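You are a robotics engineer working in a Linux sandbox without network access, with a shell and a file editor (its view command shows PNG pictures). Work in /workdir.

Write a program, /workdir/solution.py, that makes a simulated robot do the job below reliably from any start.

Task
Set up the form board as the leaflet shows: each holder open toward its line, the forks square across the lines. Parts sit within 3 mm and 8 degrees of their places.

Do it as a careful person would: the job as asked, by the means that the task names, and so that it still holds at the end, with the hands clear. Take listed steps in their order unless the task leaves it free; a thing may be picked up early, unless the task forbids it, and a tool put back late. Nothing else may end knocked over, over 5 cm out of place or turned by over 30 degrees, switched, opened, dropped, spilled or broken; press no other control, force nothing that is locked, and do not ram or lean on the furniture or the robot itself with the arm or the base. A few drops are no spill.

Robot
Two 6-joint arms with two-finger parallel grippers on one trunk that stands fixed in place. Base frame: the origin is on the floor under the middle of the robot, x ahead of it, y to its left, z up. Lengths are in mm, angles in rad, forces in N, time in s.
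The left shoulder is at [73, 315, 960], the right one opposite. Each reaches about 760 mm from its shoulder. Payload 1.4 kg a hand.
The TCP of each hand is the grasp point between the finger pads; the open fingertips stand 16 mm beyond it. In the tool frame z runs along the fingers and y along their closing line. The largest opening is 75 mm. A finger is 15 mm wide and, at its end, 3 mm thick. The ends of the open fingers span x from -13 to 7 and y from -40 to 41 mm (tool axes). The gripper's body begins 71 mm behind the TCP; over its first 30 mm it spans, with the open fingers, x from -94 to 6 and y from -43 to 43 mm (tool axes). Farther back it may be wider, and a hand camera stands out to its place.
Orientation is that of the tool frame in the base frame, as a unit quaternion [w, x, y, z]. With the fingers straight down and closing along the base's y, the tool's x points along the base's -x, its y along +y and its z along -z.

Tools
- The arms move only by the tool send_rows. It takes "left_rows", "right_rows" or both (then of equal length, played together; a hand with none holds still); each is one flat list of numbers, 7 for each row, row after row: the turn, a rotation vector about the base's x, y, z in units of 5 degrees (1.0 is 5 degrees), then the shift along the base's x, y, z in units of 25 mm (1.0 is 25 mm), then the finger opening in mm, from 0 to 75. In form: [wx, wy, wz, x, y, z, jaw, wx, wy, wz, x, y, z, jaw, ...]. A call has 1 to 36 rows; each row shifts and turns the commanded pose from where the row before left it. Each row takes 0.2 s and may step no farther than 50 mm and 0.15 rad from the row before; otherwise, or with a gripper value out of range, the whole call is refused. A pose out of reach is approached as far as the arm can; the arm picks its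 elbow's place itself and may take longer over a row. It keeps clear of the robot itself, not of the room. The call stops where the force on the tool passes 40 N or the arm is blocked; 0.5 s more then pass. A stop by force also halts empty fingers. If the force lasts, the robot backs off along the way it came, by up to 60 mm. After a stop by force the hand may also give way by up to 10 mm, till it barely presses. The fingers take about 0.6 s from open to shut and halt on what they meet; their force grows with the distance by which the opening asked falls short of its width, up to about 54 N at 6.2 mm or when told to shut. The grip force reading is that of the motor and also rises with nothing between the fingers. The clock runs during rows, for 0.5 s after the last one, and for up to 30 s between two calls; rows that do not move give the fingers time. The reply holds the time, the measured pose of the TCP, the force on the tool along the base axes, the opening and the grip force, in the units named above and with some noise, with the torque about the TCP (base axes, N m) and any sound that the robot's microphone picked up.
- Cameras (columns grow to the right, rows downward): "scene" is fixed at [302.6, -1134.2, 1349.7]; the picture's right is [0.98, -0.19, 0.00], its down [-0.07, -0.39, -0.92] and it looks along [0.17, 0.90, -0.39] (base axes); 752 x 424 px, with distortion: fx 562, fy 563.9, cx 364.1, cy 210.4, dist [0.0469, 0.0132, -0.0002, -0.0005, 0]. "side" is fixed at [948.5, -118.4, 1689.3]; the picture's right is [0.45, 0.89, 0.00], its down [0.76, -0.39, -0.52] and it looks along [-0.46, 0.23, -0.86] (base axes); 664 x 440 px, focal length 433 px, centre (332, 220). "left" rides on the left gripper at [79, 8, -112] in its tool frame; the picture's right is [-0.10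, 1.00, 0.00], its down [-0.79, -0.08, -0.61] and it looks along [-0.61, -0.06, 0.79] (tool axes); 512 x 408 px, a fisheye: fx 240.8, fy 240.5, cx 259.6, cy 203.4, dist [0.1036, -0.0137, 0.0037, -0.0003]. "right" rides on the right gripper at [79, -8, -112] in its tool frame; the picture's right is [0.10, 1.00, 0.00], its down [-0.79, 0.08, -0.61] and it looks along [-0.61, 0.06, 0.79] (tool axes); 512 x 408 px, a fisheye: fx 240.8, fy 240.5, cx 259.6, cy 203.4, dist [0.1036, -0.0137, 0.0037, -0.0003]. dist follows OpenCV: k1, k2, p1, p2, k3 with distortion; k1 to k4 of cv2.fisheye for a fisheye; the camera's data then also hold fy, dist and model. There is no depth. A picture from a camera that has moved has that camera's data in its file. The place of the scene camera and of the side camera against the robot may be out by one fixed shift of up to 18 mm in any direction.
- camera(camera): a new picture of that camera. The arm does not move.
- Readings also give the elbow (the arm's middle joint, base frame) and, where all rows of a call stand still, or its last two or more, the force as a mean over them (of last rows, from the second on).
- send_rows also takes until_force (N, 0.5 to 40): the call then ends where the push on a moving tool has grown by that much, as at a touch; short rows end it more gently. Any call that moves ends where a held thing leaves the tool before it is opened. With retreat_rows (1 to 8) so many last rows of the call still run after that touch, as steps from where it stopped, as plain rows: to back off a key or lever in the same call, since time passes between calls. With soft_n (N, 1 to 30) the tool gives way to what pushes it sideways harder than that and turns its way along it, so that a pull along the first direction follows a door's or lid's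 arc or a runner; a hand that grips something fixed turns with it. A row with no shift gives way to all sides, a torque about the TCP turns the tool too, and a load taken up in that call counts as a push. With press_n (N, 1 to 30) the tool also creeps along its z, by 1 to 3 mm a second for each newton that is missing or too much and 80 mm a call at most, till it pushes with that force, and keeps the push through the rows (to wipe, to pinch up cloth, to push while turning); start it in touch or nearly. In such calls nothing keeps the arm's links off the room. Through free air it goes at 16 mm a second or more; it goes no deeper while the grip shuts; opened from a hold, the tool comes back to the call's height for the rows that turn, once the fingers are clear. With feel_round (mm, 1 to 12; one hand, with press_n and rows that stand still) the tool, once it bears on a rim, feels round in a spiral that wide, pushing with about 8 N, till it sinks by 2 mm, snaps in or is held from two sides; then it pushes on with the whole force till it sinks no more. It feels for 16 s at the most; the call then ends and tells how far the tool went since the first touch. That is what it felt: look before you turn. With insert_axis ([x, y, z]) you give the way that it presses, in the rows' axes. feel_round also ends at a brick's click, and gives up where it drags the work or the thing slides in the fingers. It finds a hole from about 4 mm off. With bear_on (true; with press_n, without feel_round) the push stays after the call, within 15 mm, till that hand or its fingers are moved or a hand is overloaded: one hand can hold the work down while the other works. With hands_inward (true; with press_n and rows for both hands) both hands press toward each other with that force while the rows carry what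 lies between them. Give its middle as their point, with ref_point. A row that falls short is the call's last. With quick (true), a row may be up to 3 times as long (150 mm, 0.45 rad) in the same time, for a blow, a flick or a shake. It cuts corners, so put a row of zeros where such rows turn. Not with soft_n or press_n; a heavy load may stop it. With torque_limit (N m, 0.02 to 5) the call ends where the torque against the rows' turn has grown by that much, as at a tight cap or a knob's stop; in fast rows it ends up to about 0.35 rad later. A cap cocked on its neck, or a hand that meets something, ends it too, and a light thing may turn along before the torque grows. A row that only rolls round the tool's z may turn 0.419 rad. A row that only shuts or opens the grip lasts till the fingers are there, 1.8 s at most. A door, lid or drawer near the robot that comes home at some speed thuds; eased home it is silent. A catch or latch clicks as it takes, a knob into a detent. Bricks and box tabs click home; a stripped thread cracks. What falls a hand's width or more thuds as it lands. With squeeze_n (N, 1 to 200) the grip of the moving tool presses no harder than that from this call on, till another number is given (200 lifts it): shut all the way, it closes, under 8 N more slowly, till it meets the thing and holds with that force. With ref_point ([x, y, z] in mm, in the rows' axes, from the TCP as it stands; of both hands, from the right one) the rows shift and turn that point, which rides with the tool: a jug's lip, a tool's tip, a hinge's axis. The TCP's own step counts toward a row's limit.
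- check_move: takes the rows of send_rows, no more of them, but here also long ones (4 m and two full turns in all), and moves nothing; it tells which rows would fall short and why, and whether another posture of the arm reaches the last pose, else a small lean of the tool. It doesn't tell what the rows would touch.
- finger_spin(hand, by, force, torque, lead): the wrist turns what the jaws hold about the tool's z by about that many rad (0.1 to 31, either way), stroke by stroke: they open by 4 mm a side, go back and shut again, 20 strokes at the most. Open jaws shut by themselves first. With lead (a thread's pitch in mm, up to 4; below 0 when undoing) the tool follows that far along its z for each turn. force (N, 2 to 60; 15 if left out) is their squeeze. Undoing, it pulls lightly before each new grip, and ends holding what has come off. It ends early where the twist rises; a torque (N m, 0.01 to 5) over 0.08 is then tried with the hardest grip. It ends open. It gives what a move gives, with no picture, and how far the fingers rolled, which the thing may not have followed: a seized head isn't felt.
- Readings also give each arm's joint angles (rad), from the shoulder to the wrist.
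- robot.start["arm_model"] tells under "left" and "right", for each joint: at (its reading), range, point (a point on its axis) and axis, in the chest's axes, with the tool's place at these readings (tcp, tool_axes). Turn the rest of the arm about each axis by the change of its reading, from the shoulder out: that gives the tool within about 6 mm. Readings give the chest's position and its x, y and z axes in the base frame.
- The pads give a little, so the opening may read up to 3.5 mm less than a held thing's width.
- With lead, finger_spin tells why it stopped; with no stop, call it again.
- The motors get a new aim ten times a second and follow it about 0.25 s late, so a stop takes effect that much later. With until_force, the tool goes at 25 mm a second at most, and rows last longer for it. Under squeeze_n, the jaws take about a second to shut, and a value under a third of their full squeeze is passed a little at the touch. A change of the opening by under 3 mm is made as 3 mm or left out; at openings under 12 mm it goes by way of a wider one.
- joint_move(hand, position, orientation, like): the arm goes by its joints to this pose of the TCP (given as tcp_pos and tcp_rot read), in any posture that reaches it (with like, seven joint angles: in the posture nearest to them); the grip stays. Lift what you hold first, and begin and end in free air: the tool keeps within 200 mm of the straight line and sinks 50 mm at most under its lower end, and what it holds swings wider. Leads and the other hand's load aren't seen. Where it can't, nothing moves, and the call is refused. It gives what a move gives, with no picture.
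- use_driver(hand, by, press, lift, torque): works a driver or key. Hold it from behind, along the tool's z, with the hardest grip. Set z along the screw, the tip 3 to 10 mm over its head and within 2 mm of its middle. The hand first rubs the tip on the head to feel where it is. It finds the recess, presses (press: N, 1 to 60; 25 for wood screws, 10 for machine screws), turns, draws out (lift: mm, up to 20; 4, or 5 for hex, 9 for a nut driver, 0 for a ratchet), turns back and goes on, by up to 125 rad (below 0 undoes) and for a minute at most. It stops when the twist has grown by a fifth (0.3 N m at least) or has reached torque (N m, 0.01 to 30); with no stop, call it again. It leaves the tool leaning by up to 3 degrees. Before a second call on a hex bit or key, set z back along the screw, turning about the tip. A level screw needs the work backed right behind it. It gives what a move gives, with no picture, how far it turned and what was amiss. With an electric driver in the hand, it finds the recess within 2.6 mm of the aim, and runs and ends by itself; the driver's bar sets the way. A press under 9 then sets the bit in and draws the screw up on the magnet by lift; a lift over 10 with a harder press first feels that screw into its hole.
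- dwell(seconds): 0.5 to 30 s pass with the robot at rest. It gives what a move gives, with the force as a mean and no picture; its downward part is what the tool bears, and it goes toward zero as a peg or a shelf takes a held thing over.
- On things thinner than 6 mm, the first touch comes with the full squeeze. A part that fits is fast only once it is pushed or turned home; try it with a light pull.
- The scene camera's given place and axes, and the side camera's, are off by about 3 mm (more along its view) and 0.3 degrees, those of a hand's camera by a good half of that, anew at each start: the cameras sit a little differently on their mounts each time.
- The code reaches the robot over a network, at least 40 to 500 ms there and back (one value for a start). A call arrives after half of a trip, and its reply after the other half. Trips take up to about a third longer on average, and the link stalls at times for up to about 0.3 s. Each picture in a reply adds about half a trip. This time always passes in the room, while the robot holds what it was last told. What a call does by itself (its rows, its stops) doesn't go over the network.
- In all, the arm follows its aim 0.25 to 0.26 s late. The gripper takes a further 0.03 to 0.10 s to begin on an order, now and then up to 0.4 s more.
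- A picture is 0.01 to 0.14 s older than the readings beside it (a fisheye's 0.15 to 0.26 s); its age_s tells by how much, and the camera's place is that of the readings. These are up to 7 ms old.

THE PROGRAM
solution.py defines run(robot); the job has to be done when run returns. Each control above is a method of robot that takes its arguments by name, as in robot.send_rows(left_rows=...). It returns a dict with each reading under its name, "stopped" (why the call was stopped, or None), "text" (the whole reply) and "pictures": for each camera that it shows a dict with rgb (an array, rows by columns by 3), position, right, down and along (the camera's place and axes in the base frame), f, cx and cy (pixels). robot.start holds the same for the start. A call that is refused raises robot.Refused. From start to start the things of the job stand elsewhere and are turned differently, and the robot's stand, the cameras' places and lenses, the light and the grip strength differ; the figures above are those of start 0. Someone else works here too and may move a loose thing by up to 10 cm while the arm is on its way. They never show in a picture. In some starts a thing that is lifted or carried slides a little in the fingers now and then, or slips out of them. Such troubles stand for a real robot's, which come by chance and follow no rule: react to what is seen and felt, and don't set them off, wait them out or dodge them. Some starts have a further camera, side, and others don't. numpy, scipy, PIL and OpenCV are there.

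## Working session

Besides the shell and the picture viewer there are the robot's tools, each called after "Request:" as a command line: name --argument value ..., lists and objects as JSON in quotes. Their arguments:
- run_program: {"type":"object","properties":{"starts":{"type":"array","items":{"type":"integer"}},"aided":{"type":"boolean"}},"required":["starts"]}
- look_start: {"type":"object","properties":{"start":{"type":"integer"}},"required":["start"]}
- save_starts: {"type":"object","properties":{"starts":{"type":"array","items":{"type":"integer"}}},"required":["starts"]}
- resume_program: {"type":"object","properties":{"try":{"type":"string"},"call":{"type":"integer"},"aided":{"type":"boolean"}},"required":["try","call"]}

Start 0 reads:
clock: 0.0
left_tcp_pos: [194.7, 519.8, 1006.5]
left_tcp_rot: [-0.001, -0.003, 1.0, 0.011]
left_contact_force: [-1.0, -0.3, -0.5]
left_moment: [0.05, 0.04, 0.0]
left_gripper_width: 75.0
left_grip_force: 0.0
left_joint angles: [-0.88, 0.033, 0.0, 1.686, 1.408, 1.587, -0.874]
left_elbow: [78.0, 322.0, 1224.0]
right_tcp_pos: [271.6, -11.1, 960.5]
right_tcp_rot: [-0.002, -0.003, 1.0, 0.005]
right_contact_force: [-0.1, -0.6, 0.1]
right_moment: [0.02, 0.0, -0.01]
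right_gripper_width: 75.0
right_grip_force: 0.1
right_joint angles: [0.843, 0.442, 0.0, 1.363, 1.333, 1.562, 0.836]
right_elbow: [147.9, -200.9, 1198.9]
chest position: [-0.0, -0.0, 960.0]
chest axes: [[1.0, 0.0, 0.0], [0.0, 1.0, 0.0], [0.0, 0.0, 1.0]]
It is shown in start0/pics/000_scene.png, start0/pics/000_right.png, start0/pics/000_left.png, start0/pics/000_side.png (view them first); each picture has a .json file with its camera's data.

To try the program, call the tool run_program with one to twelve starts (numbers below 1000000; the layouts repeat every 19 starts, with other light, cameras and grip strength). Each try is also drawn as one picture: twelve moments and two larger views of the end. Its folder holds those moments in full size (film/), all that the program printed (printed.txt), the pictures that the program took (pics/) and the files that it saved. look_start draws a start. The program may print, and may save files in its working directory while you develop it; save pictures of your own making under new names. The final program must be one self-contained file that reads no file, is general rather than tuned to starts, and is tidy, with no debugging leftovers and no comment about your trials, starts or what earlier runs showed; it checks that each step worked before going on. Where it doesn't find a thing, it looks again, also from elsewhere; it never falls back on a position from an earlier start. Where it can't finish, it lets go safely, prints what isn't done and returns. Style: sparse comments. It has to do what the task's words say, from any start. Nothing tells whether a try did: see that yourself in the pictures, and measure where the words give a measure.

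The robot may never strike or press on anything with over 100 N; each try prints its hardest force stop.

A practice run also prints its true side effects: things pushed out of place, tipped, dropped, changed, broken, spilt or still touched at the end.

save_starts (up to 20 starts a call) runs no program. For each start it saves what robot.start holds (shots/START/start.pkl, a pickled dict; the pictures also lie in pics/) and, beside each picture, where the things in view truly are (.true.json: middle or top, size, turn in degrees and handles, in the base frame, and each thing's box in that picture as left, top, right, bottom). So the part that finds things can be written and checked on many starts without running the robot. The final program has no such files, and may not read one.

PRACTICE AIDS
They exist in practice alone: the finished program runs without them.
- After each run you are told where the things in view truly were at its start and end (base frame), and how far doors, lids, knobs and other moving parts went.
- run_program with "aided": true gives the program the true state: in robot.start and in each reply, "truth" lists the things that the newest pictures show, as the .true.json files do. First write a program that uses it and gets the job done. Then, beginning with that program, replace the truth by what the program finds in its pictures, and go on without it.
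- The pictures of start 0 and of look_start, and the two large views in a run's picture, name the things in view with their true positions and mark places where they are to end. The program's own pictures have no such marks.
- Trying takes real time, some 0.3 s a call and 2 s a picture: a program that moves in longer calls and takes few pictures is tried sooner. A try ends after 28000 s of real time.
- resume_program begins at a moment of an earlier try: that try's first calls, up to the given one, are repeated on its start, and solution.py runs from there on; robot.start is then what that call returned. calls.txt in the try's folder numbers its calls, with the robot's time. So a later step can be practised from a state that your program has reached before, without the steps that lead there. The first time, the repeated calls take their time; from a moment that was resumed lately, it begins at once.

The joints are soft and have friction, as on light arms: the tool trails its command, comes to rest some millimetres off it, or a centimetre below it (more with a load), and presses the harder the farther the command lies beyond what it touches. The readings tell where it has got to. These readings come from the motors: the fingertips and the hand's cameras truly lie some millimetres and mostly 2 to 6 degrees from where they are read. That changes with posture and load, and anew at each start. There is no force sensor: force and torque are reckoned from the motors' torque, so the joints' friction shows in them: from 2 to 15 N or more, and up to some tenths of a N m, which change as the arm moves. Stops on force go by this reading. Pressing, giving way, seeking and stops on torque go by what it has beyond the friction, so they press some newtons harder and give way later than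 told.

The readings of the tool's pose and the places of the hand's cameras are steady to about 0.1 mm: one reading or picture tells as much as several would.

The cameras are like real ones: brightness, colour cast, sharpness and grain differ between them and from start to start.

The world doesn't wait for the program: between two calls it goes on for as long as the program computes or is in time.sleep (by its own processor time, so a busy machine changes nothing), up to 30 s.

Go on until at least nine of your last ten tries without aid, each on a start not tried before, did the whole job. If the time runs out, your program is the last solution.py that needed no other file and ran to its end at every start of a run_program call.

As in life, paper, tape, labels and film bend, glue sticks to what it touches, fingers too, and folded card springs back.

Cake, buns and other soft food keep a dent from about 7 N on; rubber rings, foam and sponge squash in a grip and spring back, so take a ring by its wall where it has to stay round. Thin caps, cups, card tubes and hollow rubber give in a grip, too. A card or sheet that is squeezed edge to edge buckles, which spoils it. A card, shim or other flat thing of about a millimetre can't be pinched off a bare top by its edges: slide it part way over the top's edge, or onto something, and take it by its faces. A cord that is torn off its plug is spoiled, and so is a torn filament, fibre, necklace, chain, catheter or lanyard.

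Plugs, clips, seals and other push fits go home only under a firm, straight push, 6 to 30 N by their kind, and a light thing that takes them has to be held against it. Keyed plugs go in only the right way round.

```bash
cd /workdir; ls -laR . | head -50; cat start0/pics/*.json | head -150; nproc; free -g
```

```text
.:
total 16
drwxr-xr-x  4 agent agent 4096 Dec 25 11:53 .
drwxr-xr-x 22 root  root  4096 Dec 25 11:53 ..
drwxr-xr-x  2 agent agent 4096 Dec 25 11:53 pics
drwxr-xr-x  3 agent agent 4096 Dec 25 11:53 start0

./pics:
total 8
drwxr-xr-x 2 agent agent 4096 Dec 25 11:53 .
drwxr-xr-x 4 agent agent 4096 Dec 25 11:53 ..

./start0:
total 12
drwxr-xr-x 3 agent agent 4096 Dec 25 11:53 .
drwxr-xr-x 4 agent agent 4096 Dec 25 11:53 ..
drwxr-xr-x 2 agent agent 4096 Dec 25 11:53 pics

./start0/pics:
total 1512
drwxr-xr-x 2 agent agent   4096 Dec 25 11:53 .
drwxr-xr-x 3 agent agent   4096 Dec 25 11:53 ..
-rw-r--r-- 1 agent agent    274 Jan  1  1970 000_left.json
-rw-r--r-- 1 agent agent 266931 Jan  1  1970 000_left.png
-rw-r--r-- 1 agent agent    273 Jan  1  1970 000_right.json
-rw-r--r-- 1 agent agent 300170 Jan  1  1970 000_right.png
-rw-r--r-- 1 agent agent    277 Jan  1  1970 000_scene.json
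-rw-r--r-- 1 agent agent 514539 Jan  1  1970 000_scene.png
-rw-r--r-- 1 agent agent    196 Jan  1  1970 000_side.json
-rw-r--r-- 1 agent agent 430918 Jan  1  1970 000_side.png
{"position": [116.9, 525.0, 1119.2], "right": [0.0929, 0.9955, 0.0202], "down": [0.7886, -0.0859, 0.6088], "along": [0.6078, -0.0406, -0.7931], "f": 240.8, "cx": 259.6, "cy": 203.4, "fy": 240.5, "dist": [0.1036, -0.0137, 0.0037, -0.0003], "model": "fisheye", "age_s": 0.216}{"position": [193.3, -20.9, 1073.1], "right": [-0.1031, 0.9947, 0.0104], "down": [0.7888, 0.0753, 0.6099], "along": [0.6058, 0.0711, -0.7923], "f": 240.8, "cx": 259.6, "cy": 203.4, "fy": 240.5, "dist": [0.1036, -0.0137, 0.0037, -0.0003], "model": "fisheye", "age_s": 0.161}{"position": [302.6, -1134.2, 1349.7], "right": [0.9822, -0.1877, 0.0], "down": [-0.0736, -0.3853, -0.9198], "along": [0.1727, 0.9035, -0.3923], "f": 562.0, "cx": 364.1, "cy": 210.4, "fy": 563.9, "dist": [0.0469, 0.0132, -0.0002, -0.0005, 0], "model": "radial", "age_s": 0.023}{"position": [948.5, -118.4, 1689.3], "right": [0.4528, 0.8916, 0.0], "down": [0.7625, -0.3873, -0.5183], "along": [-0.4622, 0.2347, -0.8552], "f": 432.6, "cx": 332.0, "cy": 220.0, "age_s": 0.023}2
               total        used        free      shared  buff/cache   available
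Mem:               3           0           3           0           0           3
Swap:              0           0           0
```

View /workdir/start0/pics/000_scene.png

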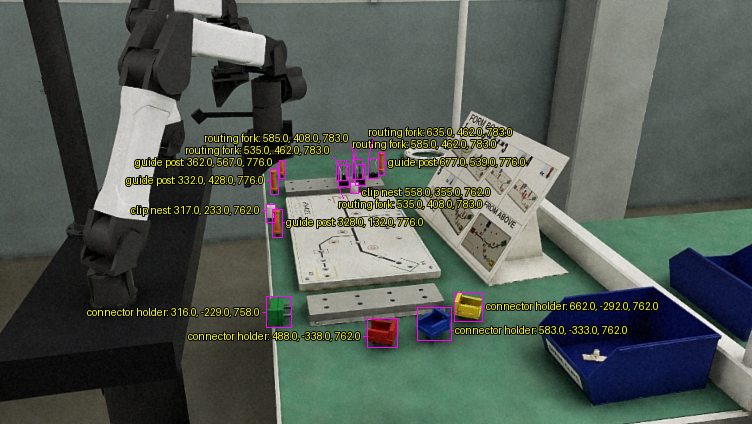

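View /workdir/start0/pics/000_right.png

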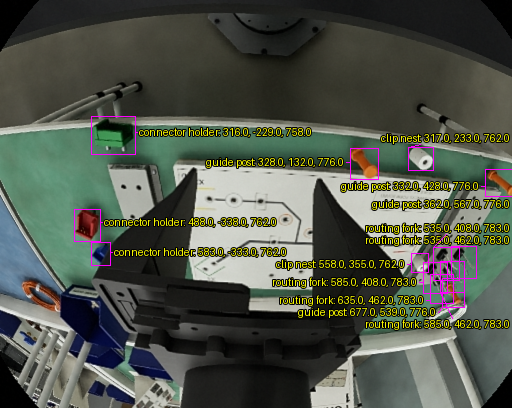

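View /workdir/start0/pics/000_left.png

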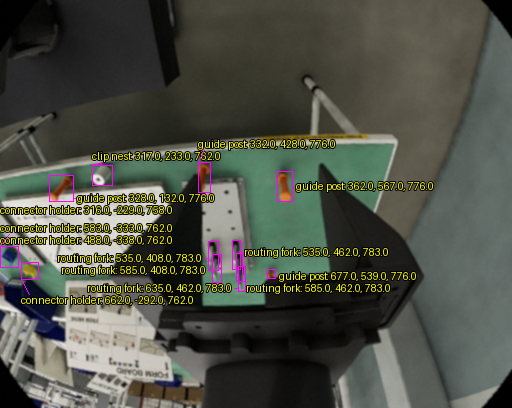

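View /workdir/start0/pics/000_side.png

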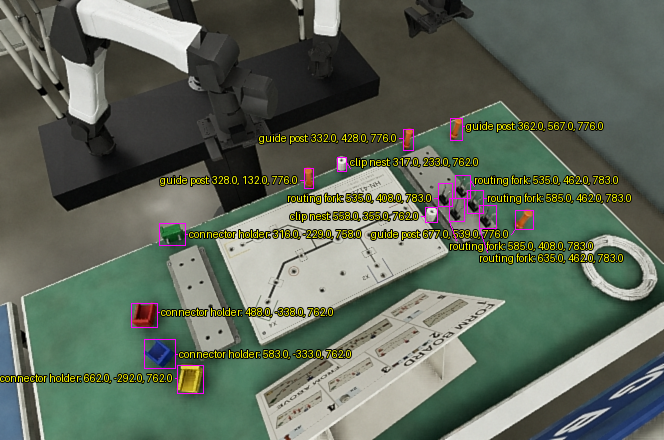

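Request:
save_starts --starts '[0,1,2,3,4,5,6,7,8,9,10,11,12,13,14,15,16,17,18]'

```text
shots/0: start.pkl, pics/000_scene.true.json, pics/000_right.true.json, pics/000_left.true.json, pics/000_side.true.json
shots/1: start.pkl, pics/000_scene.true.json, pics/000_right.true.json, pics/000_left.true.json, pics/000_side.true.json
shots/2: start.pkl, pics/000_scene.true.json, pics/000_right.true.json, pics/000_left.true.json, pics/000_side.true.json
shots/3: start.pkl, pics/000_scene.true.json, pics/000_right.true.json, pics/000_left.true.json, pics/000_side.true.json
shots/4: start.pkl, pics/000_scene.true.json, pics/000_right.true.json, pics/000_left.true.json, pics/000_side.true.json
shots/5: start.pkl, pics/000_scene.true.json, pics/000_right.true.json, pics/000_left.true.json, pics/000_side.true.json
shots/6: start.pkl, pics/000_scene.true.json, pics/000_right.true.json, pics/000_left.true.json, pics/000_side.true.json
shots/7: start.pkl, pics/000_scene.true.json, pics/000_right.true.json, pics/000_left.true.json, pics/000_side.true.json
shots/8: start.pkl, pics/000_scene.true.json, pics/000_right.true.json, pics/000_left.true.json, pics/000_side.true.json
shots/9: start.pkl, pics/000_scene.true.json, pics/000_right.true.json, pics/000_left.true.json, pics/000_side.true.json
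shots/10: start.pkl, pics/000_scene.true.json, pics/000_right.true.json, pics/000_left.true.json, pics/000_side.true.json
shots/11: start.pkl, pics/000_scene.true.json, pics/000_right.true.json, pics/000_left.true.json, pics/000_side.true.json
shots/12: start.pkl, pics/000_scene.true.json, pics/000_right.true.json, pics/000_left.true.json, pics/000_side.true.json
shots/13: start.pkl, pics/000_scene.true.json, pics/000_right.true.json, pics/000_left.true.json, pics/000_side.true.json
shots/14: start.pkl, pics/000_scene.true.json, pics/000_right.true.json, pics/000_left.true.json, pics/000_side.true.json
shots/15: start.pkl, pics/000_scene.true.json, pics/000_right.true.json, pics/000_left.true.json, pics/000_side.true.json
shots/16: start.pkl, pics/000_scene.true.json, pics/000_right.true.json, pics/000_left.true.json, pics/000_side.true.json
shots/17: start.pkl, pics/000_scene.true.json, pics/000_right.true.json, pics/000_left.true.json, pics/000_side.true.json
shots/18: start.pkl, pics/000_scene.true.json, pics/000_right.true.json, pics/000_left.true.json, pics/000_side.true.json
```

```bash
cd /workdir; ls shots/0 shots/0/pics; cat shots/0/pics/000_side.true.json; python3 -c "
import pickle
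d=pickle.load(open('shots/0/start.pkl','rb'))
for k,v in d.items():
    if k=='pictures':
        for c,p in v.items(): print(c,{a:(b if a!='rgb' else b.shape) for a,b in p.items()})
    else: print(k,v)
"; python3 -c "import cv2,scipy,numpy,sys;print(cv2.__version__,scipy.__version__,numpy.__version__,sys.version)"; pip list 2>/dev/null
```

```text
shots/0:
pics
start.pkl

shots/0/pics:
000_left.json
000_left.png
000_left.true.json
000_right.json
000_right.png
000_right.true.json
000_scene.json
000_scene.png
000_scene.true.json
000_side.json
000_side.png
000_side.true.json
{"time_s": 0.0, "things": [{"name": "clip nest", "centre": [317.0, 233.0, 762.0], "size": [23.0, 23.0, 44.0], "yaw": 98.0, "tilt": 0, "foot_top_z": [740.0, 784.0], "box": [337, 157, 346, 171]}, {"name": "clip nest", "centre": [558.0, 355.0, 762.0], "size": [23.0, 23.0, 44.0], "yaw": 20.0, "tilt": 0, "foot_top_z": [740.0, 784.0], "box": [425, 207, 437, 222]}, {"name": "guide post", "centre": [362.0, 567.0, 776.0], "size": [19.0, 19.0, 73.0], "yaw": 36.0, "tilt": 0, "foot_top_z": [740.0, 813.0], "box": [450, 118, 462, 140]}, {"name": "guide post", "centre": [328.0, 132.0, 776.0], "size": [19.0, 19.0, 73.0], "yaw": -19.0, "tilt": 0, "foot_top_z": [740.0, 813.0], "box": [304, 168, 313, 188]}, {"name": "guide post", "centre": [677.0, 539.0, 776.0], "size": [19.0, 19.0, 73.0], "yaw": 107.0, "tilt": 0, "foot_top_z": [740.0, 813.0], "box": [515, 210, 533, 229]}, {"name": "guide post", "centre": [332.0, 428.0, 776.0], "size": [19.0, 19.0, 73.0], "yaw": 52.0, "tilt": 0, "foot_top_z": [740.0, 813.0], "box": [403, 129, 413, 150]}, {"name": "routing fork", "centre": [535.0, 462.0, 783.0], "size": [14.0, 30.0, 75.0], "yaw": -90.0, "tilt": 0, "foot_top_z": [746.0, 821.0], "box": [455, 175, 470, 198]}, {"name": "routing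 fork", "centre": [535.0, 408.0, 783.0], "size": [14.0, 30.0, 75.0], "yaw": -90.0, "tilt": 0, "foot_top_z": [746.0, 821.0], "box": [438, 183, 452, 206]}, {"name": "routing fork", "centre": [585.0, 462.0, 783.0], "size": [14.0, 30.0, 75.0], "yaw": -90.0, "tilt": 0, "foot_top_z": [746.0, 821.0], "box": [467, 190, 483, 213]}, {"name": "routing fork", "centre": [585.0, 408.0, 783.0], "size": [14.0, 30.0, 75.0], "yaw": -90.0, "tilt": 0, "foot_top_z": [746.0, 821.0], "box": [449, 198, 464, 221]}, {"name": "routing fork", "centre": [635.0, 462.0, 783.0], "size": [14.0, 30.0, 75.0], "yaw": -90.0, "tilt": 0, "foot_top_z": [746.0, 821.0], "box": [479, 205, 496, 228]}, {"name": "connector holder", "centre": [488.0, -338.0, 762.0], "size": [46.0, 36.0, 44.0], "yaw": -26.0, "tilt": 0, "foot_top_z": [740.0, 784.0], "box": [131, 303, 157, 327]}, {"name": "connector holder", "centre": [583.0, -333.0, 762.0], "size": [46.0, 36.0, 44.0], "yaw": 29.0, "tilt": 0, "foot_top_z": [740.0, 784.0], "box": [144, 339, 175, 368]}, {"name": "connector holder", "centre": [662.0, -292.0, 762.0], "size": [46.0, 36.0, 44.0], "yaw": 150.0, "tilt": 0, "foot_top_z": [740.0, 784.0], "box": [177, 365, 203, 393]}, {"name": "connector holder", "centre": [316.0, -229.0, 758.0], "size": [46.0, 36.0, 44.0], "yaw": -95.0, "tilt": 90, "foot_top_z": [740.0, 776.0], "box": [159, 223, 185, 245]}]}stopped None
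text clock: 0.0
left_tcp_pos: [194.7, 519.8, 1006.5]
left_tcp_rot: [-0.001, -0.003, 1.0, 0.011]
left_contact_force: [-1.0, -0.3, -0.5]
left_moment: [0.05, 0.04, 0.0]
left_gripper_width: 75.0
left_grip_force: 0.0
left_joint angles: [-0.88, 0.033, 0.0, 1.686, 1.408, 1.587, -0.874]
left_elbow: [78.0, 322.0, 1224.0]
right_tcp_pos: [271.6, -11.1, 960.5]
right_tcp_rot: [-0.002, -0.003, 1.0, 0.005]
right_contact_force: [-0.1, -0.6, 0.1]
right_moment: [0.02, 0.0, -0.01]
right_gripper_width: 75.0
right_grip_force: 0.1
right_joint angles: [0.843, 0.442, 0.0, 1.363, 1.333, 1.562, 0.836]
right_elbow: [147.9, -200.9, 1198.9]
chest position: [-0.0, -0.0, 960.0]
chest axes: [[1.0, 0.0, 0.0], [0.0, 1.0, 0.0], [0.0, 0.0, 1.0]]
clock 0.0
left_tcp_pos [194.7, 519.8, 1006.5]
left_tcp_rot [-0.001, -0.003, 1.0, 0.011]
left_contact_force [-1.0, -0.3, -0.5]
left_moment [0.05, 0.04, 0.0]
left_gripper_width 75.0
left_grip_force 0.0
left_joint angles [-0.88, 0.033, 0.0, 1.686, 1.408, 1.587, -0.874]
left_elbow [78.0, 322.0, 1224.0]
right_tcp_pos [271.6, -11.1, 960.5]
right_tcp_rot [-0.002, -0.003, 1.0, 0.005]
right_contact_force [-0.1, -0.6, 0.1]
right_moment [0.02, 0.0, -0.01]
right_gripper_width 75.0
right_grip_force 0.1
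right_joint angles [0.843, 0.442, 0.0, 1.363, 1.333, 1.562, 0.836]
right_elbow [147.9, -200.9, 1198.9]
chest position [-0.0, -0.0, 960.0]
chest axes [[1.0, 0.0, 0.0], [0.0, 1.0, 0.0], [0.0, 0.0, 1.0]]
scene {'position': array([  302.6, -1134.2,  1349.7]), 'right': array([ 0.9822, -0.1877,  0.    ]), 'down': array([-0.0736, -0.3853, -0.9198]), 'along': array([ 0.1727,  0.9035, -0.3923]), 'f': 562.0, 'cx': 364.1, 'cy': 210.4, 'fy': 563.9, 'dist': array([ 0.0469,  0.0132, -0.0002, -0.0005,  0.    ]), 'model': 'radial', 'age_s': 0.023, 'rgb': (424, 752, 3)}
right {'position': array([ 193.3,  -20.9, 1073.1]), 'right': array([-0.1031,  0.9947,  0.0104]), 'down': array([0.7888, 0.0753, 0.6099]), 'along': array([ 0.6058,  0.0711, -0.7923]), 'f': 240.8, 'cx': 259.6, 'cy': 203.4, 'fy': 240.5, 'dist': array([ 0.1036, -0.0137,  0.0037, -0.0003]), 'model': 'fisheye', 'age_s': 0.161, 'rgb': (408, 512, 3)}
left {'position': array([ 116.9,  525. , 1119.2]), 'right': array([0.0929, 0.9955, 0.0202]), 'down': array([ 0.7886, -0.0859,  0.6088]), 'along': array([ 0.6078, -0.0406, -0.7931]), 'f': 240.8, 'cx': 259.6, 'cy': 203.4, 'fy': 240.5, 'dist': array([ 0.1036, -0.0137,  0.0037, -0.0003]), 'model': 'fisheye', 'age_s': 0.216, 'rgb': (408, 512, 3)}
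side {'position': array([ 948.5, -118.4, 1689.3]), 'right': array([0.4528, 0.8916, 0.    ]), 'down': array([ 0.7625, -0.3873, -0.5183]), 'along': array([-0.4622,  0.2347, -0.8552]), 'f': 432.6, 'cx': 332.0, 'cy': 220.0, 'age_s': 0.023, 'rgb': (440, 664, 3)}
arm_model {'left': {'at': [-0.87947, 0.03334, 0.0, 1.68634, 1.40796, 1.58563, -0.87406], 'range': [[-2.58309, 3.01942], [-1.53589, 2.05949], [0.0, 0.0], [0.03491, 3.05433], [-1.53589, 1.53589], [0.03491, 3.10669], [-2.05949, 2.05949]], 'point': [[60.0, 300.0, -40.9], [72.8, 315.4, 0.0], [72.8, 315.4, 0.0], [78.4, 322.2, 263.9], [238.5, 515.7, 286.8], [264.4, 546.9, 213.4], [239.1, 517.2, 177.5]], 'axis': [[0.0, 0.0, -1.0], [-0.7704, 0.6376, 0.0], [0.0, 0.0, 0.0], [-0.7704, 0.6376, 0.0], [-0.7704, 0.6376, 0.0], [0.6375, 0.7703, 0.0138], [0.0027, -0.0201, 0.9998]], 'slides': [False, False, False, False, False, False, False], 'tcp': [194.7, 519.6, 46.7], 'tool_axes': [[-1.0, -0.0055, 0.0025], [-0.0054, 0.9998, 0.0202], [-0.0027, 0.0201, -0.9998]]}, 'right': {'at': [0.84317, 0.4407, 0.0, 1.36293, 1.33343, 1.56137, 0.83689], 'range': [[-2.58309, 3.01942], [-1.53589, 2.05949], [0.0, 0.0], [0.03491, 3.05433], [-1.53589, 1.53589], [0.03491, 3.10669], [-2.05949, 2.05949]], 'point': [[60.0, -300.0, -40.9], [73.3, -285.0, 0.0], [73.3, -285.0, 0.0], [148.2, -200.9, 238.8], [316.0, -12.6, 240.6], [342.5, 17.1, 166.8], [316.1, -12.0, 131.3]], 'axis': [[0.0, 0.0, 1.0], [-0.7467, 0.6651, 0.0], [0.0, 0.0, 0.0], [-0.7467, 0.6651, 0.0], [-0.7467, 0.6651, 0.0], [-0.6651, -0.7467, -0.0045], [-0.0041, 0.0096, -0.9999]], 'slides': [False, False, False, False, False, False, False], 'tcp': [271.5, -11.0, 0.5], 'tool_axes': [[-1.0, -0.0063, 0.0041], [-0.0063, 0.9999, 0.0097], [-0.0041, 0.0096, -0.9999]]}}
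4.12.0 1.16.1 2.3.5 3.13.15 (main, Aug  5 2026, 12:25:43) [GCC 15.3.0]
```

```bash
cd /workdir; mkdir -p v; cat > crop.py <<'E'
import sys,cv2
f,x0,y0,x1,y1,s,o=sys.argv[1],*map(int,sys.argv[2:7]),sys.argv[7]
im=cv2.imread(f)[y0:y1,x0:x1]
cv2.imwrite(o,cv2.resize(im,None,fx=s,fy=s,interpolation=cv2.INTER_CUBIC))
E
python3 crop.py shots/0/pics/000_scene.png 240 90 600 370 4 v/a.png
python3 crop.py shots/0/pics/000_side.png 110 100 560 440 3 v/b.png
python3 - <<'E'
import cv2,numpy as np
for k,rng in enumerate([range(0,6),range(6,12),range(12,18)]):
    ims=[]
    for s in rng:
        im=cv2.imread(f'/workdir/shots/{s}/pics/000_scene.png')
        print(s,im.shape)
        im=cv2.resize(im,(752,424)); cv2.putText(im,str(s),(5,25),0,1,(0,255,255),2)
        ims.append(im)
    cv2.imwrite(f'/workdir/v/sc{k}.png',np.vstack([np.hstack(ims[i:i+2]) for i in (0,2,4)]))
E
```

```text
0 (424, 752, 3)
1 (424, 752, 3)
2 (424, 752, 3)
3 (424, 752, 3)
4 (424, 752, 3)
5 (424, 752, 3)
6 (424, 752, 3)
7 (424, 752, 3)
8 (424, 752, 3)
9 (424, 752, 3)
10 (424, 752, 3)
11 (424, 752, 3)
12 (424, 752, 3)
13 (424, 752, 3)
14 (424, 752, 3)
15 (424, 752, 3)
16 (424, 752, 3)
17 (424, 752, 3)
```

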